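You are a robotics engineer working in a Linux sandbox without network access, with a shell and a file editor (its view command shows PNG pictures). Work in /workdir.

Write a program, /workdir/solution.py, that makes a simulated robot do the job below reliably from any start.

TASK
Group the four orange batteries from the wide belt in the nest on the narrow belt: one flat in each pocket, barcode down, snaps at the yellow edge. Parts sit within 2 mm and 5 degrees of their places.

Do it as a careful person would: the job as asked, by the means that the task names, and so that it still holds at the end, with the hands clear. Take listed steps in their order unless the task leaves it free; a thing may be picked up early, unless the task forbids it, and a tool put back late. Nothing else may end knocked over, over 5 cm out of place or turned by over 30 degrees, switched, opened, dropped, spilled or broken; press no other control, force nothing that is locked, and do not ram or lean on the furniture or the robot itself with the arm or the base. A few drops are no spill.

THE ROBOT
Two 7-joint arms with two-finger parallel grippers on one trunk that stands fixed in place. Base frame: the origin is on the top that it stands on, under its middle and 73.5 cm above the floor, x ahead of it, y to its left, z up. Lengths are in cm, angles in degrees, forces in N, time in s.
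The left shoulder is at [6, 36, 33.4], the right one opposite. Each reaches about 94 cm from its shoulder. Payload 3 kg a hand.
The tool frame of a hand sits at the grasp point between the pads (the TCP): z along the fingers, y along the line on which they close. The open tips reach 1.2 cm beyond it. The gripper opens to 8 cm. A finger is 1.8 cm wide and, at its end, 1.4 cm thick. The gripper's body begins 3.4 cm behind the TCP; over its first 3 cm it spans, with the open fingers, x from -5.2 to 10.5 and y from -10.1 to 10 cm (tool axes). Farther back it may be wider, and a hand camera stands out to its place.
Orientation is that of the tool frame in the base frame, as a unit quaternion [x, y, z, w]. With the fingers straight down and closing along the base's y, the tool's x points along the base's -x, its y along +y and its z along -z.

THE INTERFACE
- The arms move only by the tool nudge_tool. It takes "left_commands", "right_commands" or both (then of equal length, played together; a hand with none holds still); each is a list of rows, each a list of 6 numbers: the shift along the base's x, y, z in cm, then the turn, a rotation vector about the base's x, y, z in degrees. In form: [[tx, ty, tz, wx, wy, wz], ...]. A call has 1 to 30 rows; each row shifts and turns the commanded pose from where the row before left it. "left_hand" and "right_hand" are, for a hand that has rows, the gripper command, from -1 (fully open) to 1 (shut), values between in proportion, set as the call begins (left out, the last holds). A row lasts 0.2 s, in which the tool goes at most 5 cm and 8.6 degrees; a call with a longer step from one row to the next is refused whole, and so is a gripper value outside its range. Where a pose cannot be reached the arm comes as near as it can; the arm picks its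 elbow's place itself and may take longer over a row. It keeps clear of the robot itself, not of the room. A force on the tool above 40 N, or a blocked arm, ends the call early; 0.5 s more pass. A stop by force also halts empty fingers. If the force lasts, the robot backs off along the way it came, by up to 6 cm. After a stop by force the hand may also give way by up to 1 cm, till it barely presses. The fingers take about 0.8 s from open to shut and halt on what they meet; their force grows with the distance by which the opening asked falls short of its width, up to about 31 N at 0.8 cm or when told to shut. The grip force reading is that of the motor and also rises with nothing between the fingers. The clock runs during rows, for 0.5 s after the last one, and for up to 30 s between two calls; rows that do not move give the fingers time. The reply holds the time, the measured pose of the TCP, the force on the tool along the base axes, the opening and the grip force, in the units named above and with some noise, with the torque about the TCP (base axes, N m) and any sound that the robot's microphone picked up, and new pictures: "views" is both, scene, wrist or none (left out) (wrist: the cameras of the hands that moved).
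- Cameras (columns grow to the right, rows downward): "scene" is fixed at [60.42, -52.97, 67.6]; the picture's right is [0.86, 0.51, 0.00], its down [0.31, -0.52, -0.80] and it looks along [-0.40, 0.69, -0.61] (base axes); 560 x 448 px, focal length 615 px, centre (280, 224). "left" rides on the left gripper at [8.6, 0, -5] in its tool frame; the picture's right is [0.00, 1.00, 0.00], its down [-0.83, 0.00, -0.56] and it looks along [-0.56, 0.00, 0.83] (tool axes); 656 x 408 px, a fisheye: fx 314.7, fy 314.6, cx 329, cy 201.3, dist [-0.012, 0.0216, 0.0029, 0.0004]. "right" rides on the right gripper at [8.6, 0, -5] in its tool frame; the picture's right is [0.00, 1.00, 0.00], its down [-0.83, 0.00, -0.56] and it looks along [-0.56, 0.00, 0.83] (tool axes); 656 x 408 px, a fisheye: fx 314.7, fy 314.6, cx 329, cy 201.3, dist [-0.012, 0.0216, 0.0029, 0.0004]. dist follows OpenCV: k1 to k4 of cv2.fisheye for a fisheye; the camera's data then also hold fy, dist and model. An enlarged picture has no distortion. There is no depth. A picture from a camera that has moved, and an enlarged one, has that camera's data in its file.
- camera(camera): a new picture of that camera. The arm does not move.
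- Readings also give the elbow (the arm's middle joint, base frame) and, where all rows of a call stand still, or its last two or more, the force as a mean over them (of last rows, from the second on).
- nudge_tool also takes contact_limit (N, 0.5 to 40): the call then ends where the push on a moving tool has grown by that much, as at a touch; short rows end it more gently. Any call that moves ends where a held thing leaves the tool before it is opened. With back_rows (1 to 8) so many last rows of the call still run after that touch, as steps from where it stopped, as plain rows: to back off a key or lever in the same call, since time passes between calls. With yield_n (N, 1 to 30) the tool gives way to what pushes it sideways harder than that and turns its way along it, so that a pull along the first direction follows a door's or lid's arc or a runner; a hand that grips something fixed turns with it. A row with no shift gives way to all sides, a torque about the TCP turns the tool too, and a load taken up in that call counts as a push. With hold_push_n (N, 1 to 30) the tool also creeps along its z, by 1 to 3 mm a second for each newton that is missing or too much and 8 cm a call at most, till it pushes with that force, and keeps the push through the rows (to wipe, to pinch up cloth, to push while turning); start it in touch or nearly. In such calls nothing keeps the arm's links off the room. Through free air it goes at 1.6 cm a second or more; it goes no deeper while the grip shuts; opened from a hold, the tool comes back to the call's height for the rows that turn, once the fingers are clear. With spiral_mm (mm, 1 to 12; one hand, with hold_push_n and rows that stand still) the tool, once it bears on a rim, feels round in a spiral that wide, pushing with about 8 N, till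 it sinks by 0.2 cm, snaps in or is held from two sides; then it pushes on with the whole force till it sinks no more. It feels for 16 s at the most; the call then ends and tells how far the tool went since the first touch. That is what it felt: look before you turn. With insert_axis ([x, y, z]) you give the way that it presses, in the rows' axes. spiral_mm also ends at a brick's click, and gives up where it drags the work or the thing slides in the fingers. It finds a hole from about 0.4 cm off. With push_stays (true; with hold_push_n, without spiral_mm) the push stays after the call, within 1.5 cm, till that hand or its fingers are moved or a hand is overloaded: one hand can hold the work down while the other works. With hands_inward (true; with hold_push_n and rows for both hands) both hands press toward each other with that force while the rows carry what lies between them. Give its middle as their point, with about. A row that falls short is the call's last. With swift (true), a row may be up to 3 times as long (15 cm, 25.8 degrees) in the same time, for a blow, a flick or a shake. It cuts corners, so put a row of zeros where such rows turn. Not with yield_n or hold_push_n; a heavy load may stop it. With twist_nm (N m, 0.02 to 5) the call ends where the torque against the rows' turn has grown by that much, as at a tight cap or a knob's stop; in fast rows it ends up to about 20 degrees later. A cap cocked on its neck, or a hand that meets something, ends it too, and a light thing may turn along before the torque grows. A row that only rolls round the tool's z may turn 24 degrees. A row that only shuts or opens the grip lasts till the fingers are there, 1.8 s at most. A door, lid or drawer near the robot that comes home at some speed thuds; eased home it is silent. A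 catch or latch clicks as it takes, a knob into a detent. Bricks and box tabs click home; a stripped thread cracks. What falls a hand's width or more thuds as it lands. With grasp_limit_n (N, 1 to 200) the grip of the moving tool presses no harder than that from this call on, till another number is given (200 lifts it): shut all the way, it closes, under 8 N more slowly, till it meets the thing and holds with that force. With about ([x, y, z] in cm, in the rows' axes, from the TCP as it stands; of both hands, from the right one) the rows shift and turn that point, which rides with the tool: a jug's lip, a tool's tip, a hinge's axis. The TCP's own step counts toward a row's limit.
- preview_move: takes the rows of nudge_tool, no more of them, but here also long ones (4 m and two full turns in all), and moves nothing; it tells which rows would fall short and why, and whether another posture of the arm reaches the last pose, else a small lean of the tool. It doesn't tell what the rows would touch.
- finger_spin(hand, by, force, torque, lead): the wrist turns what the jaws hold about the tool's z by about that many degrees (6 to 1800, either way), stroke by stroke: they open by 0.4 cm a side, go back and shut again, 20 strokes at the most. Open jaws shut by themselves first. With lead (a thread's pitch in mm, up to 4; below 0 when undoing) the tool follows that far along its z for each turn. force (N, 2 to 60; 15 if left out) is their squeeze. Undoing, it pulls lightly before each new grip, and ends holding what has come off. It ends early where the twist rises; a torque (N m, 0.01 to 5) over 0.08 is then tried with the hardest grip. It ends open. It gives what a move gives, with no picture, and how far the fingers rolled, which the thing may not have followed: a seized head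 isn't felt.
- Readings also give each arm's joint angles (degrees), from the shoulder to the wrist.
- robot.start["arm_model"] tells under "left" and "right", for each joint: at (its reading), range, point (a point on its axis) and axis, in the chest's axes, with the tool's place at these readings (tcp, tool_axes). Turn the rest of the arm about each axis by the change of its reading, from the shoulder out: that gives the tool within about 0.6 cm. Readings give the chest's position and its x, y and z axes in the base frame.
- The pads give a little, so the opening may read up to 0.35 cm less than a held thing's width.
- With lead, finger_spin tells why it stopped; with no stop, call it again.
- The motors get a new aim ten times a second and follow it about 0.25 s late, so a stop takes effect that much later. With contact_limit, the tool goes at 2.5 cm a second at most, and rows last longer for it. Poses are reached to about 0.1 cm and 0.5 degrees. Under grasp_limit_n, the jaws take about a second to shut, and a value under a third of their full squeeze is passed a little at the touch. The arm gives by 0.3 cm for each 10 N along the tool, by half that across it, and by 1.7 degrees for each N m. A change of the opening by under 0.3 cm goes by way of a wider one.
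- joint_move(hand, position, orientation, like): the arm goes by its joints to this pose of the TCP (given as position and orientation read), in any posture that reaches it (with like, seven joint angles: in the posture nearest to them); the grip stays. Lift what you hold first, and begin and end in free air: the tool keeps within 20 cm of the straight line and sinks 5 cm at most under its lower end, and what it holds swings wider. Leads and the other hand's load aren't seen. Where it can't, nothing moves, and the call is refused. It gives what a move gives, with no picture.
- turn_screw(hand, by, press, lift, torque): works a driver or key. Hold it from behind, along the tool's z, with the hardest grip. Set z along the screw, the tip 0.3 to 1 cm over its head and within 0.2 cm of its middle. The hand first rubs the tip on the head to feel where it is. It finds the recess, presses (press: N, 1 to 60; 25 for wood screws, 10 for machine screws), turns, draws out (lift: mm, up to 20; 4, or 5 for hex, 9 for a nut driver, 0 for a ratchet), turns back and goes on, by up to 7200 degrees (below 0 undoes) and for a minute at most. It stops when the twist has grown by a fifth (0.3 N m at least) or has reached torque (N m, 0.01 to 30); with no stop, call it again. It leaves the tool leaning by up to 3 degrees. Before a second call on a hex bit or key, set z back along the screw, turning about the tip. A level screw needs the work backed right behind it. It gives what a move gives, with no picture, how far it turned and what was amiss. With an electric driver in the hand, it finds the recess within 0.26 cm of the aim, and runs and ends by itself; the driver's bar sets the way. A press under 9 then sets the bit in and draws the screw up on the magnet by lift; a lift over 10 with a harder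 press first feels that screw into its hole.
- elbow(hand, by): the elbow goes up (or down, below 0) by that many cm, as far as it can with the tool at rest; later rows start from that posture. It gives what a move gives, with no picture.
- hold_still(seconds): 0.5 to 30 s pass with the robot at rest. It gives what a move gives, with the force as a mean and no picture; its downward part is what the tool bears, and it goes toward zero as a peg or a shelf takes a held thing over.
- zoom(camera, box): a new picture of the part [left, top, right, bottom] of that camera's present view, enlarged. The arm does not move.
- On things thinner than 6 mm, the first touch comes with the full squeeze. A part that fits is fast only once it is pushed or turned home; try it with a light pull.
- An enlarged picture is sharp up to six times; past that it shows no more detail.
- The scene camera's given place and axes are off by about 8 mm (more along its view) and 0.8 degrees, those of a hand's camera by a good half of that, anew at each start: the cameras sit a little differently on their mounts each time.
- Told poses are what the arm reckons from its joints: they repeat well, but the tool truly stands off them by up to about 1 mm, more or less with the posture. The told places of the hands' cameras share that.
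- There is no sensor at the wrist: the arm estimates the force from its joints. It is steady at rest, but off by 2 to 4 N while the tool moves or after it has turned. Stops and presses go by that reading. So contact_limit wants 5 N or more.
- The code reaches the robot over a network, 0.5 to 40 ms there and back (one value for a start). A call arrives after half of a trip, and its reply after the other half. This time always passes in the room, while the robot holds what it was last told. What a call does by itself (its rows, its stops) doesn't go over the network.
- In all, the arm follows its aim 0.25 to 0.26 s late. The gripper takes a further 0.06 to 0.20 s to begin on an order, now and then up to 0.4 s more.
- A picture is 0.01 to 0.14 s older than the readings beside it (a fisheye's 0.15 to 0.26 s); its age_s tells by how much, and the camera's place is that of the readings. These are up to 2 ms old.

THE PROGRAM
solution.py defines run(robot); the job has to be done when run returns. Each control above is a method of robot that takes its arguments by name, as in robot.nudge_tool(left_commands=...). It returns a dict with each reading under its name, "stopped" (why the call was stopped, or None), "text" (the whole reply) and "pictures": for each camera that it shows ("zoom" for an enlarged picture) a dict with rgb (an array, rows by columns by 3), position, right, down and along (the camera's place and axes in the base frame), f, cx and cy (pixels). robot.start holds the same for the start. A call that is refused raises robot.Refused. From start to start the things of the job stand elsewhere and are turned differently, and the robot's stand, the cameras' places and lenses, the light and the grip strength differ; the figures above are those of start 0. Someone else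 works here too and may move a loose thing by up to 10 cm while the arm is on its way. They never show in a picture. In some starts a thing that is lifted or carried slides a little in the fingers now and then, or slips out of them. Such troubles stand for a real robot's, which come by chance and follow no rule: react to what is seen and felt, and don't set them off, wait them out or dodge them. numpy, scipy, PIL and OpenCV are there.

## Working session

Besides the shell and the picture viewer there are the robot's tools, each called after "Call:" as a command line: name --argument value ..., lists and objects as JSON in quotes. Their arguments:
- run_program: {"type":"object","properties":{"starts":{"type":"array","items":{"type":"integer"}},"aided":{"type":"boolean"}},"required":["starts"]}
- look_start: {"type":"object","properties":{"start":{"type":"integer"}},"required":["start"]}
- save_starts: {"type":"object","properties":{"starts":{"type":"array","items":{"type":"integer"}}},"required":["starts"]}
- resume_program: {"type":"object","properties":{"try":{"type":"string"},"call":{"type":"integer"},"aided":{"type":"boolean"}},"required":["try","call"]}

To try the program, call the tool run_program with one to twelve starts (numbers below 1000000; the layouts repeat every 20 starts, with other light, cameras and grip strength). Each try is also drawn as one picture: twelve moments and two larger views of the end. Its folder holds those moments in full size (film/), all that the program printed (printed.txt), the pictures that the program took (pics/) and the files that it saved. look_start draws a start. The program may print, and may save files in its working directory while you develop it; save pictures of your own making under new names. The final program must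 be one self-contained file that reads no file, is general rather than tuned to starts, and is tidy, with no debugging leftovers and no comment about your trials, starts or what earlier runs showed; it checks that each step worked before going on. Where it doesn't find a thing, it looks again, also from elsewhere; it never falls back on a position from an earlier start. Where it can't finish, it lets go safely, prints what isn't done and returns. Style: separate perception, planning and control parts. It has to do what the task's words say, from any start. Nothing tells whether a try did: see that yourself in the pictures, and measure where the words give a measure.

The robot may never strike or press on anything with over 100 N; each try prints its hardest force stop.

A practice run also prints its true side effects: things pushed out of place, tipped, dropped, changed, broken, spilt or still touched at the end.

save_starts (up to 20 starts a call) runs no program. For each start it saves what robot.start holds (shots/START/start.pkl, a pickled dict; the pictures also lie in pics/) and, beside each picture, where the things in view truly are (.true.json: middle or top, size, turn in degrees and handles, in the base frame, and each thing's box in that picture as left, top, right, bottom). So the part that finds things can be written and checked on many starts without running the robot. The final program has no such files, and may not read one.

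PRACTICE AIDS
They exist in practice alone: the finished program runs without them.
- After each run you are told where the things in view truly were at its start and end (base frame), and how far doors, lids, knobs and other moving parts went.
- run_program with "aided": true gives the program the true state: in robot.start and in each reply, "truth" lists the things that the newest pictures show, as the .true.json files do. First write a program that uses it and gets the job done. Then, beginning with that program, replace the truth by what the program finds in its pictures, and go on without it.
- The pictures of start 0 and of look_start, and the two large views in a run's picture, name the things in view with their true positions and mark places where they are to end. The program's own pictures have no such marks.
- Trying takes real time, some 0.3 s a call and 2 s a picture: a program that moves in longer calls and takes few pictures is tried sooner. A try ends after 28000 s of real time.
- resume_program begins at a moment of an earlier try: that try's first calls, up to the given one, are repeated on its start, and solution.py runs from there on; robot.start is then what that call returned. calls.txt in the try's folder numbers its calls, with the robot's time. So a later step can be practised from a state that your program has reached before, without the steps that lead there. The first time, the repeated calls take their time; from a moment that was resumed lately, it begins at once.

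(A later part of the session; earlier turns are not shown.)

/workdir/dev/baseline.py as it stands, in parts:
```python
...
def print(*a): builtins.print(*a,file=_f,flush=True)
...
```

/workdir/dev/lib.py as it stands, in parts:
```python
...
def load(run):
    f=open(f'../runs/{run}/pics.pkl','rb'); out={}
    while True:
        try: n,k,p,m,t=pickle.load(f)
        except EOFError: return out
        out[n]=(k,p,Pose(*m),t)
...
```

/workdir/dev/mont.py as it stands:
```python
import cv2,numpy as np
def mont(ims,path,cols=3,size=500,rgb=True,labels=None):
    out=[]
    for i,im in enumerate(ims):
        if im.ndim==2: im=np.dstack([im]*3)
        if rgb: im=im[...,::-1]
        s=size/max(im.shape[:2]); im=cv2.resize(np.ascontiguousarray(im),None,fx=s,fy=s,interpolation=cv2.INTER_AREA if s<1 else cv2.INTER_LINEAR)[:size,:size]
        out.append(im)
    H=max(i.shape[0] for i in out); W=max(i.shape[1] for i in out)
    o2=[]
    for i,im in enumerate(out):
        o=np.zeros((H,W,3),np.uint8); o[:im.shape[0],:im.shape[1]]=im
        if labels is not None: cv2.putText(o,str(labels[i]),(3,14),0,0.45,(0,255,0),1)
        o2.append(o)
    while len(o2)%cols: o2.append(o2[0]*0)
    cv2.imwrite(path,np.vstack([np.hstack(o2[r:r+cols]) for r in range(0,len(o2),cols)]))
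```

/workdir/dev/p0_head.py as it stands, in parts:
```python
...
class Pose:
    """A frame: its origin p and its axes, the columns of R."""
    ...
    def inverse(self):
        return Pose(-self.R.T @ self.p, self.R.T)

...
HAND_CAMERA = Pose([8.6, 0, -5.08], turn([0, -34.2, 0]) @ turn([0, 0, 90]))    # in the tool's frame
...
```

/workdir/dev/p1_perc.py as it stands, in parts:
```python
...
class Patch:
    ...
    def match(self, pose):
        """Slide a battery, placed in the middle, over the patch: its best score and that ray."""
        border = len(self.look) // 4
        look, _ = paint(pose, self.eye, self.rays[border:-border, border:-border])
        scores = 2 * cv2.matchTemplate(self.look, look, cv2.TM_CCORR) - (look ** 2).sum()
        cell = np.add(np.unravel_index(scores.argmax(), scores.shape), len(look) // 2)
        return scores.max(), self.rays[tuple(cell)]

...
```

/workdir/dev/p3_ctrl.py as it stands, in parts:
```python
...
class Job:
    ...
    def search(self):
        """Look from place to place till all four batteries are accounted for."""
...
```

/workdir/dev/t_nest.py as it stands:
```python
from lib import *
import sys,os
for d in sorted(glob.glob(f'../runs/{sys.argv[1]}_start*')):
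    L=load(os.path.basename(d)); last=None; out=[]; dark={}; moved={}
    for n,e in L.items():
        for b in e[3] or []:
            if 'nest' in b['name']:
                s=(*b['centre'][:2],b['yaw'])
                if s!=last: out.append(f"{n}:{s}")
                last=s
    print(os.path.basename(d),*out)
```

```bash
cd /workdir/dev; python t_nest.py 013 | cut -c1-300; cat > t_stats.py <<'EOF'
import re,glob,sys,numpy as np
np.set_printoptions(precision=2,suppress=True,linewidth=160)
for run in sys.argv[1:]:
    S=[];H=[];A=[];Q=[];n=0
    for d in sorted(glob.glob(f'../runs/{run}_start*')):
        ls=open(d+'/mylog.txt').read().split('\n')
        for i,l in enumerate(ls):
            v=lambda s:np.array(s.split(),float)
            m=re.search(r'SEATED (\w+) \d \[(.*?)\] \[(.*?)\] (\S+) (\S+)',l)
            if m: S.append([np.hypot(*v(m[2])[:2]),v(m[2])[2],np.linalg.norm(v(m[3])),float(m[4]),float(m[5]),m[1]=='True'])
            m=re.search(r'HELD (\S+) hold \[.*?\] \S+ err \[(.*?)\] \[(.*?)\] (\S+)',l)
            if m:
                Q.append(float(m[4])); n+=m[1]=='5.5'
                if m[1]=='3.3' and abs(v(m[2])[2])<1 and abs(v(m[2])[0])<1: H.append(np.r_[v(m[2]),np.linalg.norm(v(m[3]))])
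    S=np.array(S);H=np.array(H)
    print(run,'seated',len(S),'min',S.min(0),'med',np.median(S,0),'max',S.max(0))
    print('  in pocket',len(H),'mean',H.mean(0),'std',H.std(0),'min',H.min(0),'max',H.max(0),'Qmin',min(Q),'looks/ins',n/len(H))
EOF
python t_stats.py 011 012 013; grep -E "choose_grip|! |PREVIEW|REFUSED|travel.*False|> " ../runs/013_start42/mylog.txt | cut -c1-260
```

```text
013_start35 5:(63.8, 9.5, 90.0) 94:(63.8, 9.6, 90.0) 121:(63.8, 9.7, 90.0)
013_start37 3:(58.8, 9.5, 90.0) 130:(58.8, 9.6, 90.0)
013_start38 6:(48.8, -5.5, 90.0) 133:(48.8, -5.6, 90.0)
013_start39 3:(58.8, -5.5, 90.0) 158:(58.8, -5.4, 90.0)
013_start42 6:(53.8, 9.5, 90.0) 183:(53.8, 9.6, 90.0)
013_start45 3:(63.8, -10.5, 90.0) 119:(63.8, -10.4, 90.0) 151:(63.8, -10.3, 90.0)
011 seated 32 min [0.01 0.04 0.51 1.   0.71 1.  ] med [0.07 0.12 1.44 1.   0.79 1.  ] max [0.11 0.2  2.86 1.   0.85 1.  ]
  in pocket 16 mean [-0.04  0.01  0.01  0.32] std [0.03 0.04 0.03 0.15] min [-0.1  -0.08 -0.03  0.09] max [-0.    0.08  0.05  0.57] Qmin 0.81 looks/ins 2.125
012 seated 96 min [0.01 0.01 0.38 1.   0.67 1.  ] med [0.06 0.1  1.41 1.   0.8  1.  ] max [0.11 0.18 2.45 1.   0.89 1.  ]
  in pocket 47 mean [-0.03 -0.    0.01  0.45] std [0.03 0.04 0.03 0.34] min [-0.1  -0.05 -0.08  0.07] max [0.05 0.08 0.07 2.22] Qmin 0.65 looks/ins 2.1702127659574466
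013 seated 48 min [0.01 0.06 0.45 1.   0.67 1.  ] med [0.07 0.14 1.38 1.   0.78 1.  ] max [0.12 0.22 2.64 1.   0.88 1.  ]
  in pocket 24 mean [-0.08 -0.    0.05  0.53] std [0.05 0.04 0.03 0.27] min [-0.17 -0.07 -0.01  0.08] max [0.03 0.07 0.1  0.98] Qmin 0.82 looks/ins 2.8333333333333335
   1    2.8  travel [<[56. 46. 30.] yaw 180.0 z[-0.  0. -1.]>] -> True 0.0s
   1    2.8  > find_nest []
   3    4.5   travel [<[64.16 -4.   26.98] yaw 180.0 z[ 0.56  0.   -0.83]>] -> True 0.0s
   4    4.5   > calibrate [<[53.75  8.75  0.  ] yaw 0.0 z[0. 0. 1.]>]
   5    7.8    travel [<[56.04 13.75 19.42] yaw 180.0 z[ 0.47  0.   -0.88]>] -> True 0.0s
   6    7.8    locate_nest [<[53.75  8.75  0.  ] yaw 0.0 z[0. 0. 1.]>] -> S(<[53.82  8.98 -0.14] yaw 0.3 z[ 0.   -0.01  1.  ]> q0.97 n256) 0.4s
   8   10.3    travel [<[52.2   4.   12.75] yaw 180.0 z[ 0.09  0.   -1.  ]>] -> True 0.0s
   9   10.3    locate_nest [<[53.81  9.    0.  ] yaw 0.3 z[0. 0. 1.]>] -> S(<[53.9   9.08 -0.2 ] yaw -0.1 z[-0.01 -0.01  1.  ]> q0.96 n256) 0.4s
  11   14.7    travel [<[53.64  7.32 16.56] yaw -95.0 z[ 0.21  0.   -0.98]>] -> True 0.0s
  12   14.7    locate_nest [<[53.79  9.03  0.  ] yaw -0.1 z[0. 0. 1.]>] -> S(<[54.23  9.55 -0.18] yaw -0.0 z[ 0.01 -0.    1.  ]> q0.97 n237) 0.4s
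  13   18.1    travel [<[54.46  9.43 14.74] yaw -10.0 z[ 0.26  0.   -0.97]>] -> True 0.0s
  14   18.1    locate_nest [<[54.22  9.47  0.  ] yaw -0.0 z[0. 0. 1.]>] -> S(<[53.79  9.95 -0.14] yaw 0.0 z[0.01 0.01 1.  ]> q0.89 n256) 0.4s
  14   18.1    locate_nest [<[53.82  8.98 -0.14] yaw 0.3 z[ 0.   -0.01  1.  ]>] -> S(<[53.79  9.49 -0.03] yaw 0.2 z[0. 0. 1.]> q0.97 n256) 0.4s
  14   18.1    locate_nest [<[53.9   9.08 -0.2 ] yaw -0.1 z[-0.01 -0.01  1.  ]>] -> S(<[53.76  9.5   0.01] yaw 0.2 z[-0.01 -0.    1.  ]> q0.96 n256) 0.4s
  14   18.1    locate_nest [<[54.23  9.55 -0.18] yaw -0.0 z[ 0.01 -0.    1.  ]>] -> S(<[53.76  9.51 -0.03] yaw 0.1 z[-0.  0.  1.]> q0.96 n241) 0.4s
  14   18.1    locate_nest [<[53.79  9.95 -0.14] yaw 0.0 z[0.01 0.01 1.  ]>] -> S(<[53.8   9.5   0.02] yaw 0.1 z[ 0.01 -0.    1.  ]> q0.89 n256) 0.4s
  15   24.7   travel [<[55.93  8.75 19.31] yaw 180.0 z[ 0.47  0.   -0.88]>] -> True 0.0s
  16   24.7   locate_nest [<[53.75  8.75  0.  ] yaw 0.0 z[0. 0. 1.]>] -> S(<[53.77  9.53  0.01] yaw 0.1 z[0. 0. 1.]> q0.98 n256) 0.4s
  17   28.3  travel [<[ 56. -46.  30.] yaw 180.0 z[-0.  0. -1.]>] -> True 0.0s
  17   28.3  > calibrate [<[53.78  9.53  0.  ] yaw 0.1 z[0. 0. 1.]>]
  18   30.8   travel [<[56.08  4.53 19.42] yaw 180.0 z[ 0.47  0.   -0.88]>] -> True 0.0s
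  19   30.8   locate_nest [<[53.78  9.53  0.  ] yaw 0.1 z[0. 0. 1.]>] -> S(<[53.44  9.35  0.24] yaw 0.2 z[-0.01 -0.01  1.  ]> q1.00 n256) 0.4s
  21   33.8   travel [<[51.81 14.39 12.75] yaw 180.0 z[ 0.09  0.   -1.  ]>] -> True 0.0s
  22   33.8   locate_nest [<[53.46  9.39  0.  ] yaw 0.2 z[0. 0. 1.]>] -> S(<[53.47  9.43  0.14] yaw 0.1 z[-0.02 -0.    1.  ]> q0.97 n256) 0.4s
  24   38.9   travel [<[53.4  11.1  16.56] yaw 95.0 z[ 0.21  0.   -0.98]>] -> True 0.0s
  25   38.9   locate_nest [<[53.55  9.4   0.  ] yaw 0.1 z[0. 0. 1.]>] -> S(<[53.68  9.82  0.16] yaw 0.1 z[-0.01  0.01  1.  ]> q0.98 n247) 0.4s
  26   42.3   travel [<[53.92  9.81 14.74] yaw 10.0 z[ 0.26  0.   -0.97]>] -> True 0.0s
  27   42.3   locate_nest [<[53.68  9.76  0.  ] yaw 0.1 z[0. 0. 1.]>] -> S(<[54.13  9.64  0.16] yaw 0.1 z[0.01 0.01 1.  ]> q0.89 n256) 0.4s
  27   42.3   locate_nest [<[53.44  9.35  0.24] yaw 0.2 z[-0.01 -0.01  1.  ]>] -> S(<[53.79  9.46  0.08] yaw -0.1 z[-0. -0.  1.]> q1.00 n256) 0.4s
  27   42.3   locate_nest [<[53.47  9.43  0.14] yaw 0.1 z[-0.02 -0.    1.  ]>] -> S(<[53.78  9.51  0.02] yaw -0.1 z[-0.01  0.    1.  ]> q0.97 n256) 0.4s
  27   42.3   locate_nest [<[53.68  9.82  0.16] yaw 0.1 z[-0.01  0.01  1.  ]>] -> S(<[53.81  9.49  0.05] yaw -0.1 z[-0.    0.01  1.  ]> q0.98 n247) 0.4s
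  27   42.3   locate_nest [<[54.13  9.64  0.16] yaw 0.1 z[0.01 0.01 1.  ]>] -> S(<[53.83  9.5   0.04] yaw -0.1 z[0.01 0.   1.  ]> q0.89 n256) 0.4s
  27   42.3  > search []
  28   48.8   travel [<[44.14  8.   32.98] yaw 180.0 z[ 0.56  0.   -0.83]>] -> True 0.0s
  29   48.8   orange_spots [] -> [[24.19 40.19  1.3 ], [24.73 51.78  1.3 ], [ 25.22 -19.32   1.3 ], [25.17 31.2   1.3 ]] 0.0s
  30   48.8   locate_battery [[24.19 40.19  1.3 ]] -> <[24.23 40.52  0.85] yaw -2.0 z[-0.  0.  1.]> 0.6s
  30   48.8   orange_spots [] -> [[24.73 51.78  1.3 ], [ 25.22 -19.32   1.3 ], [25.17 31.2   1.3 ]] 0.0s
  31   48.8   locate_battery [[24.73 51.78  1.3 ]] -> <[24.82 51.8   0.85] yaw -51.7 z[-0. -0.  1.]> 0.6s
  31   48.8   orange_spots [] -> [[ 25.22 -19.32   1.3 ], [25.17 31.2   1.3 ]] 0.0s
  32   48.8   locate_battery [[ 25.22 -19.32   1.3 ]] -> <[ 25.15 -19.36   0.85] yaw 112.4 z[-0. -0.  1.]> 0.7s
  32   48.8   orange_spots [] -> [[25.17 31.2   1.3 ]] 0.0s
  33   48.8   locate_battery [[25.17 31.2   1.3 ]] -> <[25.24 31.42  0.85] yaw 95.4 z[ 0. -0.  1.]> 0.6s
  33   48.8   orange_spots [] -> [] 0.0s
  33   48.8  choose_grip [] -> [<[ 25.15 -19.36   0.85] yaw 112.4 z[-0. -0.  1.]>, Grip(['left', 6.0, -5.0, 1.0, 1.0, 0.0, 1.0] open 4.2 at [-0.   0.   1.2])] 0.4s
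  33   48.8  > approach [<[ 25.15 -19.36   0.85] yaw 112.4 z[-0. -0.  1.]>, Grip(['left', 6.0, -5.0, 1.0, 1.0, 0.0, 1.0] open 4.2 at [-0.   0.   1.2])]
  36   60.4   travel [<[ 25.15 -19.36  11.55] yaw -67.6 z[ 0. -0. -1.]>] -> True 0.0s
  39   61.6   locate_battery [[ 25.15 -19.36   0.85]] -> <[ 25.3  -19.34   0.85] yaw 112.4 z[0. 0. 1.]> 0.6s
  39   61.6  > pick [<[ 25.3  -19.34   0.85] yaw 112.4 z[0. 0. 1.]>, Grip(['left', 6.0, -5.0, 1.0, 1.0, 0.0, 1.0] open 4.2 at [-0.   0.   1.2])]
  42   64.5   follow_battery [<[ 25.3  -19.34   0.85] yaw 112.4 z[0. 0. 1.]>] -> <[ 25.3  -19.29   0.85] yaw 112.2 z[ 0. -0.  1.]> 0.0s
  44   66.7   follow_battery [<[ 25.3  -19.29   0.85] yaw 112.2 z[ 0. -0.  1.]>] -> <[ 25.33 -19.27   0.85] yaw 112.1 z[ 0. -0.  1.]> 0.0s
  47   69.7  > insert []
  47   69.7   > carry [<[53.6  15.82  3.13] yaw -179.6 z[-0.    0.01 -1.  ]>, [46.1  15.8   3.13]]
  49   75.3   ! carry Setback('a battery slipped out of the fingers')
  49   75.3  ! insert Setback('a battery slipped out of the fingers')
  49   75.3  > recover []
  51   78.0   > look_around []
  54   79.2    orange_spots [] -> [[30.57  1.03  1.3 ]] 0.0s
  55   79.2    locate_battery [[30.57  1.03  1.3 ]] -> <[30.52  0.93  0.85] yaw -131.7 z[0. 0. 1.]> 0.6s
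  55   79.2    orange_spots [] -> [] 0.0s
  55   79.2  choose_grip [] -> [<[30.52  0.93  0.85] yaw -131.7 z[0. 0. 1.]>, Grip(['left', 8.0, 0.0, 1.0, 1.0, 0.0, 1.0] open 4.2 at [0.  0.  1.2])] 0.4s
  55   79.2  > approach [<[30.52  0.93  0.85] yaw -131.7 z[0. 0. 1.]>, Grip(['left', 8.0, 0.0, 1.0, 1.0, 0.0, 1.0] open 4.2 at [0.  0.  1.2])]
  57   83.2   travel [<[30.52  0.93 11.55] yaw 48.3 z[-0.  0. -1.]>] -> True 0.0s
  60   84.3   locate_battery [[30.52  0.93  0.85]] -> <[30.51  0.89  0.85] yaw -131.6 z[0. 0. 1.]> 0.6s
  60   84.3  > pick [<[30.51  0.89  0.85] yaw -131.6 z[0. 0. 1.]>, Grip(['left', 8.0, 0.0, 1.0, 1.0, 0.0, 1.0] open 4.2 at [0.  0.  1.2])]
  63   87.1   follow_battery [<[30.51  0.89  0.85] yaw -131.6 z[0. 0. 1.]>] -> <[30.47  0.87  0.85] yaw -131.6 z[0. 0. 1.]> 0.0s
  65   89.1   follow_battery [<[30.47  0.87  0.85] yaw -131.6 z[0. 0. 1.]>] -> <[30.48  0.86  0.85] yaw -131.5 z[0. 0. 1.]> 0.0s
  67   92.1  ! pick Setback('a battery slipped out of the fingers')
  67   92.1  > recover []
  69   94.3   > look_around []
  72   95.5    orange_spots [] -> [[30.71  0.95  1.3 ]] 0.0s
  73   95.5    locate_battery [[30.71  0.95  1.3 ]] -> <[30.58  0.9   0.85] yaw -133.4 z[0. 0. 1.]> 0.5s
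  73   95.5    orange_spots [] -> [] 0.0s
  73   95.5  choose_grip [] -> [<[30.58  0.9   0.85] yaw -133.4 z[0. 0. 1.]>, Grip(['left', 8.0, 0.0, 1.0, -1.0, 0.0, 1.0] open 4.2 at [ 0.  -0.   1.2])] 0.4s
  73   95.5  > approach [<[30.58  0.9   0.85] yaw -133.4 z[0. 0. 1.]>, Grip(['left', 8.0, 0.0, 1.0, -1.0, 0.0, 1.0] open 4.2 at [ 0.  -0.   1.2])]
  76  102.6   travel [<[30.58  0.9  11.55] yaw -133.4 z[-0. -0. -1.]>] -> True 0.0s
  79  103.7   locate_battery [[30.58  0.9   0.85]] -> <[30.55  0.98  0.85] yaw -133.4 z[-0.  0.  1.]> 0.6s
  79  103.7  > pick [<[30.55  0.98  0.85] yaw -133.4 z[-0.  0.  1.]>, Grip(['left', 8.0, 0.0, 1.0, -1.0, 0.0, 1.0] open 4.2 at [ 0.  -0.   1.2])]
  82  106.6   follow_battery [<[30.55  0.98  0.85] yaw -133.4 z[-0.  0.  1.]>] -> <[30.61  1.03  0.85] yaw -133.4 z[-0.  0.  1.]> 0.0s
  84  108.6   follow_battery [<[30.61  1.03  0.85] yaw -133.4 z[-0.  0.  1.]>] -> <[30.62  1.05  0.85] yaw -133.4 z[-0.  0.  1.]> 0.0s
  87  111.9  > insert []
  87  111.9   > carry [<[53.54 15.84  3.06] yaw 0.2 z[-0.01 -0.   -1.  ]>, [46.04 15.82  3.06]]
  89  116.1   ! carry Setback('a battery slipped out of the fingers')
  89  116.1  ! insert Setback('a battery slipped out of the fingers')
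  89  116.1  > recover []
  91  118.8   > look_around []
  94  119.9    orange_spots [] -> [[38.16  3.91  1.3 ]] 0.0s
  95  119.9    locate_battery [[38.16  3.91  1.3 ]] -> <[38.23  3.92  0.85] yaw 151.4 z[-0.  0.  1.]> 0.5s
  95  119.9    orange_spots [] -> [] 0.0s
  95  119.9  choose_grip [] -> [<[38.23  3.92  0.85] yaw 151.4 z[-0.  0.  1.]>, Grip(['left', 10.0, 1.0, 1.0, 1.0, 0.0, 1.0] open 4.2 at [-0.   0.   1.2])] 0.4s
  95  119.9  > approach [<[38.23  3.92  0.85] yaw 151.4 z[-0.  0.  1.]>, Grip(['left', 10.0, 1.0, 1.0, 1.0, 0.0, 1.0] open 4.2 at [-0.   0.   1.2])]
  98  127.2   travel [<[38.23  3.92 11.55] yaw -28.6 z[-0.  0. -1.]>] -> True 0.0s
 101  128.3   locate_battery [[38.23  3.92  0.85]] -> <[38.17  3.93  0.85] yaw 151.4 z[0. 0. 1.]> 0.6s
 101  128.3  > pick [<[38.17  3.93  0.85] yaw 151.4 z[0. 0. 1.]>, Grip(['left', 10.0, 1.0, 1.0, 1.0, 0.0, 1.0] open 4.2 at [-0.   0.   1.2])]
 104  131.1   follow_battery [<[38.17  3.93  0.85] yaw 151.4 z[0. 0. 1.]>] -> <[38.14  3.93  0.85] yaw 151.3 z[0. 0. 1.]> 0.0s
 106  133.2   follow_battery [<[38.14  3.93  0.85] yaw 151.3 z[0. 0. 1.]>] -> <[38.14  3.92  0.85] yaw 151.3 z[0. 0. 1.]> 0.0s
 109  136.1  > insert []
 109  136.1   > carry [<[53.61 15.81  3.09] yaw -179.7 z[-0.01  0.01 -1.  ]>, [46.11 15.8   3.09]]
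 113  144.1   track_nest [<[53.78  9.53  0.  ] yaw 0.1 z[0. 0. 1.]>] -> <[53.84  9.48  0.  ] yaw -0.1 z[0. 0. 1.]> 0.2s
 115  145.7   track_nest [<[53.84  9.48  0.  ] yaw -0.1 z[0. 0. 1.]>] -> <[53.86  9.48  0.  ] yaw -0.1 z[0. 0. 1.]> 0.2s
 119  152.1   > inspect [3]
 121  153.7    travel [<[57.24 15.79 12.2 ] yaw -179.8 z[ 0.5   0.   -0.87]>] -> True 0.0s
 122  153.7    track_nest [<[53.86  9.48  0.  ] yaw -0.1 z[0. 0. 1.]>] -> <[53.81  9.47  0.  ] yaw -0.1 z[0. 0. 1.]> 0.2s
 122  153.7  choose_grip [] -> [<[24.23 40.52  0.85] yaw -2.0 z[-0.  0.  1.]>, Grip(['right', 6.0, 10.0, 1.0, -1.0, 0.0, 1.0] open 4.2 at [-0.  -0.   1.2])] 0.6s
 124  158.8  travel [<[56. 46. 30.] yaw 180.0 z[-0.  0. -1.]>] -> True 0.0s
 124  158.8  > approach [<[24.23 40.52  0.85] yaw -2.0 z[-0.  0.  1.]>, Grip(['right', 6.0, 10.0, 1.0, -1.0, 0.0, 1.0] open 4.2 at [-0.  -0.   1.2])]
 125  158.8    REFUSED joint_move it found no way there; nothing moved
 126  158.8    PREVIEW right hand would fall short: row 25, 26 (row 25: the arm would meet the other arm; short by 1.2 cm and 2.0 degrees; no clear posture reaches the last pose from here; it does with the tool turned by [3
 127  158.8    PREVIEW right hand would fall short: row 17, 18, 19, 20, 21, 22, 23, 24, 25, 26, 27 (row 17: the arm would meet the robot's body; short by 3.5 cm and 7.0 degrees; no clear posture reaches the last pose from h
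 129  162.9    PREVIEW right hand would fall short: row 14, 15 (row 14: the arm would meet the other arm; short by 1.0 cm and 0.0 degrees; no clear posture reaches the last pose from here; it does with the tool turned by [3
 130  162.9    REFUSED joint_move it found no way there; nothing moved
 130  162.9   travel [<[24.23 40.52 11.55] yaw -2.0 z[ 0. -0. -1.]>] -> False 0.0s
 130  162.9  ! approach Setback('found no way to a battery')
 130  162.9  > recover []
 130  162.9  choose_grip [] -> [<[24.23 40.52  0.85] yaw -2.0 z[-0.  0.  1.]>, Grip(['right', 6.0, 10.0, 1.0, -1.0, -10.0, 1.0] open 4.2 at [0.12 0.   1.34])] 1.5s
 130  162.9  > approach [<[24.23 40.52  0.85] yaw -2.0 z[-0.  0.  1.]>, Grip(['right', 6.0, 10.0, 1.0, -1.0, -10.0, 1.0] open 4.2 at [0.12 0.   1.34])]
 133  168.8   travel [<[25.48 40.48 11.59] yaw -2.0 z[-0.17 -0.   -0.98]>] -> True 0.0s
 136  170.0   locate_battery [[24.23 40.52  0.85]] -> <[24.2  40.43  0.85] yaw -1.7 z[0. 0. 1.]> 0.6s
 136  170.0  > pick [<[24.2  40.43  0.85] yaw -1.7 z[0. 0. 1.]>, Grip(['right', 6.0, 10.0, 1.0, -1.0, -10.0, 1.0] open 4.2 at [0.12 0.   1.34])]
 139  172.7   follow_battery [<[24.2  40.43  0.85] yaw -1.7 z[0. 0. 1.]>] -> <[24.21 40.43  0.85] yaw -1.7 z[-0.  0.  1.]> 0.0s
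 141  175.0   follow_battery [<[24.21 40.43  0.85] yaw -1.7 z[-0.  0.  1.]>] -> <[24.21 40.44  0.85] yaw -1.6 z[-0.  0.  1.]> 0.0s
 144  178.4  > insert []
 144  178.4   > carry [<[53.75  3.15  3.33] yaw -0.2 z[-0.18 -0.   -0.98]>, [46.25  3.16  3.33]]
 146  183.7   ! carry Setback('a battery slipped out of the fingers')
 146  183.7  ! insert Setback('a battery slipped out of the fingers')
 146  183.7  > recover []
 148  185.9   > look_around []
 151  187.3    orange_spots [] -> [[46.62  3.25  1.3 ]] 0.0s
 151  187.3    orange_spots [] -> [[46.62  3.25  1.3 ]] 0.0s
 151  187.3  > search []
 152  191.4   travel [<[ 56. -46.  30.] yaw 180.0 z[-0.  0. -1.]>] -> True 0.0s
 153  193.8   travel [<[44.14  8.   32.98] yaw 180.0 z[ 0.56  0.   -0.83]>] -> True 0.0s
 154  193.8   orange_spots [] -> [[46.18  3.06  1.3 ]] 0.0s
 155  193.8   locate_battery [[46.18  3.06  1.3 ]] -> <[46.24  3.09  0.85] yaw -0.1 z[ 0. -0.  1.]> 0.5s
 155  193.8   orange_spots [] -> [] 0.0s
 155  193.8  choose_grip [] -> [<[46.24  3.09  0.85] yaw -0.1 z[ 0. -0.  1.]>, Grip(['left', 12.0, 1.0, 1.0, 1.0, 0.0, 1.0] open 4.2 at [0.  0.  1.2])] 0.4s
 155  193.8  > approach [<[46.24  3.09  0.85] yaw -0.1 z[ 0. -0.  1.]>, Grip(['left', 12.0, 1.0, 1.0, 1.0, 0.0, 1.0] open 4.2 at [0.  0.  1.2])]
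 158  199.5   travel [<[46.24  3.09 11.55] yaw 179.9 z[ 0. -0. -1.]>] -> True 0.0s
 161  200.4   locate_battery [[46.24  3.09  0.85]] -> <[46.33  3.11  0.85] yaw -0.1 z[0. 0. 1.]> 0.6s
 161  200.4  > pick [<[46.33  3.11  0.85] yaw -0.1 z[0. 0. 1.]>, Grip(['left', 12.0, 1.0, 1.0, 1.0, 0.0, 1.0] open 4.2 at [0.  0.  1.2])]
 164  203.2   follow_battery [<[46.33  3.11  0.85] yaw -0.1 z[0. 0. 1.]>] -> <[46.36  3.12  0.85] yaw 0.0 z[0. 0. 1.]> 0.0s
 166  205.2   follow_battery [<[46.36  3.12  0.85] yaw 0.0 z[0. 0. 1.]>] -> <[46.4   3.12  0.85] yaw -0.0 z[0. 0. 1.]> 0.0s
 169  208.0  > insert []
 169  208.0   > carry [<[53.74 11.55  3.14] yaw -180.0 z[-0.01 -0.   -1.  ]>, [46.24 11.57  3.14]]
 172  210.3   track_nest [<[53.81  9.47  0.  ] yaw -0.1 z[0. 0. 1.]>] -> <[53.87  9.49  0.  ] yaw -0.2 z[0. 0. 1.]> 0.2s
 174  212.1   track_nest [<[53.87  9.49  0.  ] yaw -0.2 z[0. 0. 1.]>] -> <[53.87  9.5   0.  ] yaw -0.2 z[0. 0. 1.]> 0.2s
 176  213.5   track_nest [<[53.87  9.5   0.  ] yaw -0.2 z[0. 0. 1.]>] -> <[53.88  9.47  0.  ] yaw -0.2 z[0. 0. 1.]> 0.2s
 180  219.6   > inspect [2]
 182  221.2    travel [<[57.25 11.56 12.2 ] yaw 179.8 z[ 0.5   0.   -0.87]>] -> True 0.0s
 183  221.2    track_nest [<[53.88  9.47  0.  ] yaw -0.2 z[0. 0. 1.]>] -> <[53.81  9.52  0.  ] yaw -0.1 z[0. 0. 1.]> 0.2s
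 183  221.2  choose_grip [] -> [<[25.24 31.42  0.85] yaw 95.4 z[ 0. -0.  1.]>, Grip(['right', 6.0, 8.0, 1.0, 1.0, -10.0, 1.0] open 4.2 at [-0.12  0.    1.34])] 1.3s
 185  226.6  travel [<[56. 46. 30.] yaw 180.0 z[-0.  0. -1.]>] -> True 0.0s
 185  226.6  > approach [<[25.24 31.42  0.85] yaw 95.4 z[ 0. -0.  1.]>, Grip(['right', 6.0, 8.0, 1.0, 1.0, -10.0, 1.0] open 4.2 at [-0.12  0.    1.34])]
 186  226.6    REFUSED joint_move it found no way there; nothing moved
 190  233.7   travel [<[25.36 30.17 11.59] yaw -84.6 z[-0.17 -0.   -0.98]>] -> True 0.0s
 193  234.8   locate_battery [[25.24 31.42  0.85]] -> <[25.25 31.38  0.85] yaw 95.8 z[ 0. -0.  1.]> 0.7s
 193  234.8  > pick [<[25.25 31.38  0.85] yaw 95.8 z[ 0. -0.  1.]>, Grip(['right', 6.0, 8.0, 1.0, 1.0, -10.0, 1.0] open 4.2 at [-0.12  0.    1.34])]
 196  237.9   follow_battery [<[25.25 31.38  0.85] yaw 95.8 z[ 0. -0.  1.]>] -> <[25.28 31.35  0.85] yaw 95.8 z[-0. -0.  1.]> 0.0s
 198  240.2   follow_battery [<[25.28 31.35  0.85] yaw 95.8 z[-0. -0.  1.]>] -> <[25.26 31.39  0.85] yaw 96.0 z[-0. -0.  1.]> 0.0s
 201  243.3  > insert []
 201  243.3   > carry [<[53.51  3.23  3.37] yaw 179.7 z[-0.17  0.01 -0.99]>, [46.01  3.24  3.37]]
 204  248.0   track_nest [<[53.81  9.52  0.  ] yaw -0.1 z[0. 0. 1.]>] -> <[53.77  9.5   0.  ] yaw 0.1 z[0. 0. 1.]> 0.2s
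 206  249.6   track_nest [<[53.77  9.5   0.  ] yaw 0.1 z[0. 0. 1.]>] -> <[53.76  9.51  0.  ] yaw 0.2 z[0. 0. 1.]> 0.2s
 210  256.2   > inspect [0]
 212  258.2    travel [<[57.14  3.21 12.2 ] yaw 179.9 z[ 0.5   0.   -0.87]>] -> True 0.0s
 213  258.2    track_nest [<[53.76  9.51  0.  ] yaw 0.2 z[0. 0. 1.]>] -> <[53.74  9.54  0.  ] yaw 0.2 z[0. 0. 1.]> 0.2s
 213  258.2  choose_grip [] -> [<[24.82 51.8   0.85] yaw -51.7 z[-0. -0.  1.]>, Grip(['left', 6.0, 13.0, 0.0, 1.0, -10.0, 0.0] open 6.4 at [0.15 0.12 0.89])] 3.2s
 215  266.4  travel [<[ 56. -46.  30.] yaw 180.0 z[-0.  0. -1.]>] -> True 0.0s
 215  266.4  > approach [<[24.82 51.8   0.85] yaw -51.7 z[-0. -0.  1.]>, Grip(['left', 6.0, 13.0, 0.0, 1.0, -10.0, 0.0] open 6.4 at [0.15 0.12 0.89])]
 216  266.4    REFUSED joint_move it found no way there; nothing moved
 220  272.2   travel [<[25.9  52.45 11.14] yaw 38.3 z[-0.17 -0.   -0.98]>] -> True 0.0s
 223  273.4   locate_battery [[24.82 51.8   0.85]] -> <[24.79 51.58  0.85] yaw -51.6 z[-0. -0.  1.]> 0.6s
 223  273.4  > pick [<[24.79 51.58  0.85] yaw -51.6 z[-0. -0.  1.]>, Grip(['left', 6.0, 13.0, 0.0, 1.0, -10.0, 0.0] open 6.4 at [0.15 0.12 0.89])]
 224  273.4   PREVIEW left hand would fall short: row 3, 4 (row 3: the arm would meet the robot's body; short by 2.2 cm and 0.0 degrees; another posture of the arm reaches the last pose)
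 224  273.4  ! pick Setback('a battery is out of reach that way')
 224  273.4  > recover []
 224  273.4  choose_grip [] -> [<[24.79 51.58  0.85] yaw -51.6 z[-0. -0.  1.]>, Grip(['left', 6.0, 13.0, 0.0, -1.0, 15.0, 0.0] open 6.4 at [0.15 0.18 0.94])] 2.7s
 224  273.4  > approach [<[24.79 51.58  0.85] yaw -51.6 z[-0. -0.  1.]>, Grip(['left', 6.0, 13.0, 0.0, -1.0, 15.0, 0.0] open 6.4 at [0.15 0.18 0.94])]
 228  283.9   travel [<[26.35 52.62 11.07] yaw -141.6 z[ 0.26  0.   -0.97]>] -> True 0.1s
 231  284.6   locate_battery [[24.79 51.58  0.85]] -> <[24.84 51.68  0.85] yaw -51.7 z[-0. -0.  1.]> 0.6s
 231  284.6  > pick [<[24.84 51.68  0.85] yaw -51.7 z[-0. -0.  1.]>, Grip(['left', 6.0, 13.0, 0.0, -1.0, 15.0, 0.0] open 6.4 at [0.15 0.18 0.94])]
 234  287.6   follow_battery [<[24.84 51.68  0.85] yaw -51.7 z[-0. -0.  1.]>] -> <[24.9  51.68  0.85] yaw -51.7 z[-0. -0.  1.]> 0.0s
 236  289.7   follow_battery [<[24.9  51.68  0.85] yaw -51.7 z[-0. -0.  1.]>] -> <[24.89 51.72  0.85] yaw -51.7 z[-0. -0.  1.]> 0.0s
 239  293.1  > set_down []
 240  294.8   > carry [<[45.23  7.71  1.77] yaw -141.7 z[ 0.25  0.   -0.97]>]
 245  306.6  > look_around []
 248  307.5   orange_spots [] -> [[44.9   7.56  1.3 ]] 0.0s
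 249  307.5   locate_battery [[44.9   7.56  1.3 ]] -> <[44.95  7.69  0.85] yaw -51.8 z[-0. -0.  1.]> 0.5s
 249  307.5   orange_spots [] -> [] 0.0s
 249  307.5  choose_grip [] -> [<[44.95  7.69  0.85] yaw -51.8 z[-0. -0.  1.]>, Grip(['left', 11.0, 2.0, 1.0, 1.0, 0.0, 1.0] open 4.2 at [-0.   0.   1.2])] 0.3s
 249  307.5  > approach [<[44.95  7.69  0.85] yaw -51.8 z[-0. -0.  1.]>, Grip(['left', 11.0, 2.0, 1.0, 1.0, 0.0, 1.0] open 4.2 at [-0.   0.   1.2])]
 252  313.1   travel [<[44.95  7.69 11.55] yaw 128.2 z[-0. -0. -1.]>] -> True 0.0s
 255  314.1   locate_battery [[44.95  7.69  0.85]] -> <[45.    7.68  0.85] yaw -51.8 z[0. 0. 1.]> 0.6s
 255  314.1  > pick [<[45.    7.68  0.85] yaw -51.8 z[0. 0. 1.]>, Grip(['left', 11.0, 2.0, 1.0, 1.0, 0.0, 1.0] open 4.2 at [-0.   0.   1.2])]
 258  316.9   follow_battery [<[45.    7.68  0.85] yaw -51.8 z[0. 0. 1.]>] -> <[45.    7.65  0.85] yaw -51.8 z[0. 0. 1.]> 0.0s
 260  318.9   follow_battery [<[45.    7.65  0.85] yaw -51.8 z[0. 0. 1.]>] -> <[45.02  7.63  0.85] yaw -51.8 z[0. 0. 1.]> 0.0s
 263  321.8  > insert []
 263  321.8   > carry [<[53.7   7.42  3.05] yaw -179.5 z[-0.01  0.   -1.  ]>, [46.2   7.4   3.05]]
 266  324.5   track_nest [<[53.74  9.54  0.  ] yaw 0.2 z[0. 0. 1.]>] -> <[53.92  9.53  0.  ] yaw -0.2 z[0. 0. 1.]> 0.2s
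 268  326.3   track_nest [<[53.92  9.53  0.  ] yaw -0.2 z[0. 0. 1.]>] -> <[53.9   9.55  0.  ] yaw -0.1 z[0. 0. 1.]> 0.2s
 272  332.8   > inspect [1]
 274  334.4    travel [<[57.26  7.47 12.2 ] yaw -179.6 z[ 0.5   0.   -0.87]>] -> True 0.0s
 275  334.4    track_nest [<[53.9   9.55  0.  ] yaw -0.1 z[0. 0. 1.]>] -> <[53.84  9.51  0.  ] yaw -0.0 z[0. 0. 1.]> 0.2s
 275  334.4  > inspect [0]
 277  336.0   travel [<[57.19  3.24 12.2 ] yaw -179.6 z[ 0.5   0.   -0.87]>] -> True 0.0s
 278  336.0   track_nest [<[53.84  9.51  0.  ] yaw -0.0 z[0. 0. 1.]>] -> <[53.88  9.51  0.  ] yaw -0.1 z[0. 0. 1.]> 0.2s
 278  336.0  > inspect [1]
 280  337.7   travel [<[57.24  7.44 12.2 ] yaw -179.6 z[ 0.5   0.   -0.87]>] -> True 0.0s
 281  337.7   track_nest [<[53.88  9.51  0.  ] yaw -0.1 z[0. 0. 1.]>] -> <[53.84  9.53  0.  ] yaw -0.1 z[0. 0. 1.]> 0.2s
 281  337.7  > inspect [2]
 283  339.4   travel [<[57.2  11.66 12.2 ] yaw -179.5 z[ 0.5   0.   -0.87]>] -> True 0.0s
 284  339.4   track_nest [<[53.84  9.53  0.  ] yaw -0.1 z[0. 0. 1.]>] -> <[53.82  9.53  0.  ] yaw -0.1 z[0. 0. 1.]> 0.2s
 284  339.4  > inspect [3]
 286  341.1   travel [<[57.19 15.86 12.2 ] yaw -179.5 z[ 0.5   0.   -0.87]>] -> True 0.0s
 287  341.1   track_nest [<[53.82  9.53  0.  ] yaw -0.1 z[0. 0. 1.]>] -> <[53.8   9.51  0.  ] yaw -0.1 z[0. 0. 1.]> 0.2s
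 289  345.0  travel [<[56. 46. 30.] yaw 180.0 z[-0.  0. -1.]>] -> True 0.0s
```

```bash
cd /workdir/dev; cat > t_jit2.py <<'EOF'
from lib import *
import re,os
for d in sorted(glob.glob('../runs/013_start*')):
    L=load(os.path.basename(d)); at={}; D={'left':[],'right':[]}
    for l in open(d+'/mylog.txt'):
        m=re.match(r'\s*(\d+)\s+\S+\s+nudge (\w) (\d+) \[(.*?)\] at \[(.*?)\]',l)
        if m: at[int(m[1])]=np.array(eval(m[5]))
    for n,e in L.items():
        if n-1 in at:
            p=e[1]; told=Pose(p['position'],Rotation.from_matrix(np.column_stack([p['right'],p['down'],p['along']])).as_matrix()); t=told@HAND_CAMERA.inverse()
            D[e[0]['camera']].append(np.r_[t.R.T@(t.p-at[n-1]),t.p-at[n-1]]*10)
    for k,v in D.items(): print(d[-7:],k,len(v),np.mean(v,0),np.std(v,0))
print(p['position'],p['right'],p['down'])
EOF
python t_jit2.py; grep -A12 "> carry" ../runs/013_start35/mylog.txt | grep -E "nudge|HELD|track" | cut -c1-170 | head -32
```

```text
start35 left 40 [ 0.53  0.04 -0.15 -0.61  0.22  0.2 ] [0.4  0.39 0.21 0.3  0.25 0.21]
start35 right 3 [ 0.    0.34  0.34 -0.3   0.18 -0.35] [0.37 0.06 0.54 0.11 0.26 0.59]
start37 left 40 [ 0.03 -0.18 -0.14  0.11 -0.55  0.14] [0.26 0.59 0.22 0.3  0.19 0.22]
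start37 right 23 [ 0.34 -0.04 -0.06 -0.13 -0.38  0.09] [0.24 0.32 0.34 0.23 0.25 0.32]
start38 left 25 [ 0.78 -0.14 -0.1  -0.99  0.08  0.23] [0.56 0.37 0.35 0.3  0.18 0.21]
start38 right 21 [ 0.14 -0.08 -0.22 -0.13  0.29  0.23] [0.37 0.37 0.3  0.21 0.39 0.3 ]
start39 left 31 [ 0.4  -0.25 -0.18 -0.69 -0.57  0.24] [0.56 0.64 0.34 0.3  0.29 0.24]
start39 right 13 [ 0.42  0.18  0.02 -0.59  0.06  0.14] [0.43 0.22 0.31 0.27 0.23 0.2 ]
start42 left 50 [ 0.09 -0.3  -0.15  0.21 -0.64  0.15] [0.43 0.52 0.27 0.24 0.19 0.27]
start42 right 15 [ 0.3  -0.02 -0.16 -0.3  -0.41  0.2 ] [0.37 0.44 0.23 0.33 0.23 0.22]
start45 left 39 [ 0.21  0.4   0.06  0.5  -0.33  0.02] [0.49 0.3  0.3  0.35 0.25 0.29]
start45 right 2 [ 0.31  0.17  0.24 -0.42  0.17 -0.11] [0.09 0.38 0.35 0.21 0.38 0.23]
[65.29 -4.12 20.94] [ 0.01 -1.   -0.  ] [-1.   -0.01  0.07]
  52   67.9    nudge l 15 [ 22.15   7.5    0.06   0.27  -0.06 -91.18] at [63.7, 15.79, 5.34] miss [-0.02 -0.03  0.05] w 2.54 F [2.4, 0.0, -1.5] 
  53   67.9   HELD 5.5 hold [ 0.02 -0.02  1.2 ] -0.2 err [ 0.03 -0.02  2.16] [ 0.34 -0.7   0.57] 0.91
  53   67.9   track_nest [<[63.83  9.54  0.  ] yaw 0.2 z[0. 0. 1.]>] -> <[63.84  9.55  0.  ] yaw -0.2 z[0. 0. 1.]> 0.2s
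  54   69.7   nudge l 3 [-0.05  0.02 -1.15 -0.35  0.48 -0.52] at [63.66, 15.81, 4.16] miss [ 0.01  0.   -0.03] w 2.54 F [1.4, -2.2, -1.2] 
  55   69.7   HELD 5.5 hold [ 0.02 -0.02  1.2 ] -0.1 err [-0.1  -0.04  1.01] [ 0.   -0.05 -0.09] 0.91
  55   69.7   track_nest [<[63.84  9.55  0.  ] yaw -0.2 z[0. 0. 1.]>] -> <[63.87  9.55  0.  ] yaw -0.3 z[0. 0. 1.]> 0.2s
  56   72.7   nudge l 11 [ 0.03  0.   -1.5   0.01 -0.04 -0.09] at [63.68, 15.81, 3.13] miss [-0.01 -0.    0.47] w 2.54 F [0.8, 1.3, 0.6] stopped in row 9 (left hand): the
  57   72.7   HELD 3.3 hold [ 0.02 -0.02  1.2 ] -0.2 err [-0.11 -0.   -0.01] [ 0.03 -0.08 -0.06] 0.84
  58   74.4   nudge l 1 [0 0 0 0 0 0] at [63.68, 15.81, 3.12] miss [ 0.    0.   -0.01] w 2.94 F [1.1, 1.1, 0.1] 
  59   75.9   nudge l 5 [0.   0.   7.87 0.   0.   0.  ] at [63.64, 15.85, 11.04] miss [-0.04  0.04  0.05] w 2.94 F [-0.7, 2.4, -1.3] 
  61   77.5     nudge l 5 [ -3.45   0.04   1.19  -0.07 -30.09   0.03] at [60.18, 15.86, 12.27] miss [-0.01 -0.03  0.04] w 2.94 F [0.2, 3.1, -1.8] 
  79   98.6    nudge l 16 [26.56 28.78  0.    0.07 -0.19  2.83] at [63.57, 11.65, 5.21] miss [ 0.   -0.01 -0.02] w 2.54 F [-0.4, -0.3, 1.5] 
  80   98.6   HELD 5.5 hold [-0.12  0.02  1.19] -0.1 err [-0.12  0.04  2.11] [ 0.09 -0.02  0.23] 0.89
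  80   98.6   track_nest [<[63.86  9.51  0.  ] yaw -0.0 z[0. 0. 1.]>] -> <[63.78  9.5   0.  ] yaw 0.0 z[0. 0. 1.]> 0.2s
  81  100.3   nudge l 3 [-0.14 -0.01 -1.1  -0.01  0.11  0.05] at [63.39, 11.57, 4.09] miss [-0.04 -0.07 -0.02] w 2.54 F [-2.1, 0.3, 0.9] 
  82  100.3   HELD 5.5 hold [-0.12  0.01  1.18] -0.1 err [-0.19  0.01  0.98] [-0.03  0.01  0.25] 0.88
  82  100.3   track_nest [<[63.78  9.5   0.  ] yaw 0.0 z[0. 0. 1.]>] -> <[63.77  9.5   0.  ] yaw 0.0 z[0. 0. 1.]> 0.2s
  83  101.7   nudge l 1 [-0.    0.01  0.01  0.04 -0.04 -0.05] at [63.39, 11.59, 4.1] miss [0.   0.01 0.  ] w 2.54 F [-2.2, 0.5, 1.1] 
  84  101.7   HELD 5.5 hold [-0.11  0.02  1.18] -0.1 err [-0.18  0.01  0.98] [-0.04  0.02  0.22] 0.89
  84  101.7   track_nest [<[63.77  9.5   0.  ] yaw 0.0 z[0. 0. 1.]>] -> <[63.77  9.5   0.  ] yaw 0.0 z[0. 0. 1.]> 0.2s
  85  103.1   nudge l 1 [ 0.01  0.01  0.01 -0.02 -0.03 -0.01] at [63.39, 11.59, 4.1] miss [-0.01 -0.01 -0.01] w 2.54 F [-2.0, 0.3, 1.1] 
  86  103.1   HELD 5.5 hold [-0.12  0.02  1.18] -0.1 err [-0.18  0.    0.98] [-0.03  0.    0.22] 0.89
  86  103.1   track_nest [<[63.77  9.5   0.  ] yaw 0.0 z[0. 0. 1.]>] -> <[63.77  9.5   0.  ] yaw 0.0 z[0. 0. 1.]> 0.2s
 111  132.9    nudge l 21 [ 23.17 -18.13   0.03  -0.01  -0.01 131.07] at [63.75, 7.69, 5.3] miss [0.12 0.13 0.04] w 2.54 F [-0.9, 3.8, 6.4] 
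 112  132.9   HELD 5.5 hold [0.05 0.02 1.22] 0.3 err [-0.01  0.08  2.15] [ 0.12 -0.6  -0.18] 0.9
 112  132.9   track_nest [<[63.76  9.63  0.  ] yaw 0.2 z[0. 0. 1.]>] -> <[63.74  9.58  0.  ] yaw 0.2 z[0. 0. 1.]> 0.2s
 113  134.6   nudge l 3 [-0.1  -0.08 -1.11 -0.27  0.26 -0.03] at [63.68, 7.46, 4.17] miss [ 0.03 -0.15 -0.02] w 2.54 F [-0.8, 4.5, 6.1] 
 114  134.6   HELD 5.5 hold [0.06 0.02 1.22] 0.2 err [-0.05 -0.03  1.02] [ 0.09 -0.53 -0.21] 0.89
 114  134.6   track_nest [<[63.74  9.58  0.  ] yaw 0.2 z[0. 0. 1.]>] -> <[63.75  9.59  0.  ] yaw 0.2 z[0. 0. 1.]> 0.2s
 115  138.0   nudge l 11 [-0.01  0.02 -1.5   0.01  0.13  0.12] at [63.66, 7.47, 3.16] miss [-0.01 -0.01  0.49] w 2.54 F [-0.1, 0.7, 0.2] stopped in row 11 (left hand): th
 116  138.0   HELD 3.3 hold [0.08 0.02 1.21] 0.5 err [-0.08 -0.02  0.02] [ 0.13 -0.46  0.08] 0.82
 117  139.7   nudge l 1 [0 0 0 0 0 0] at [63.66, 7.47, 3.16] miss [0. 0. 0.] w 2.94 F [0.7, -0.3, -1.1] 
```

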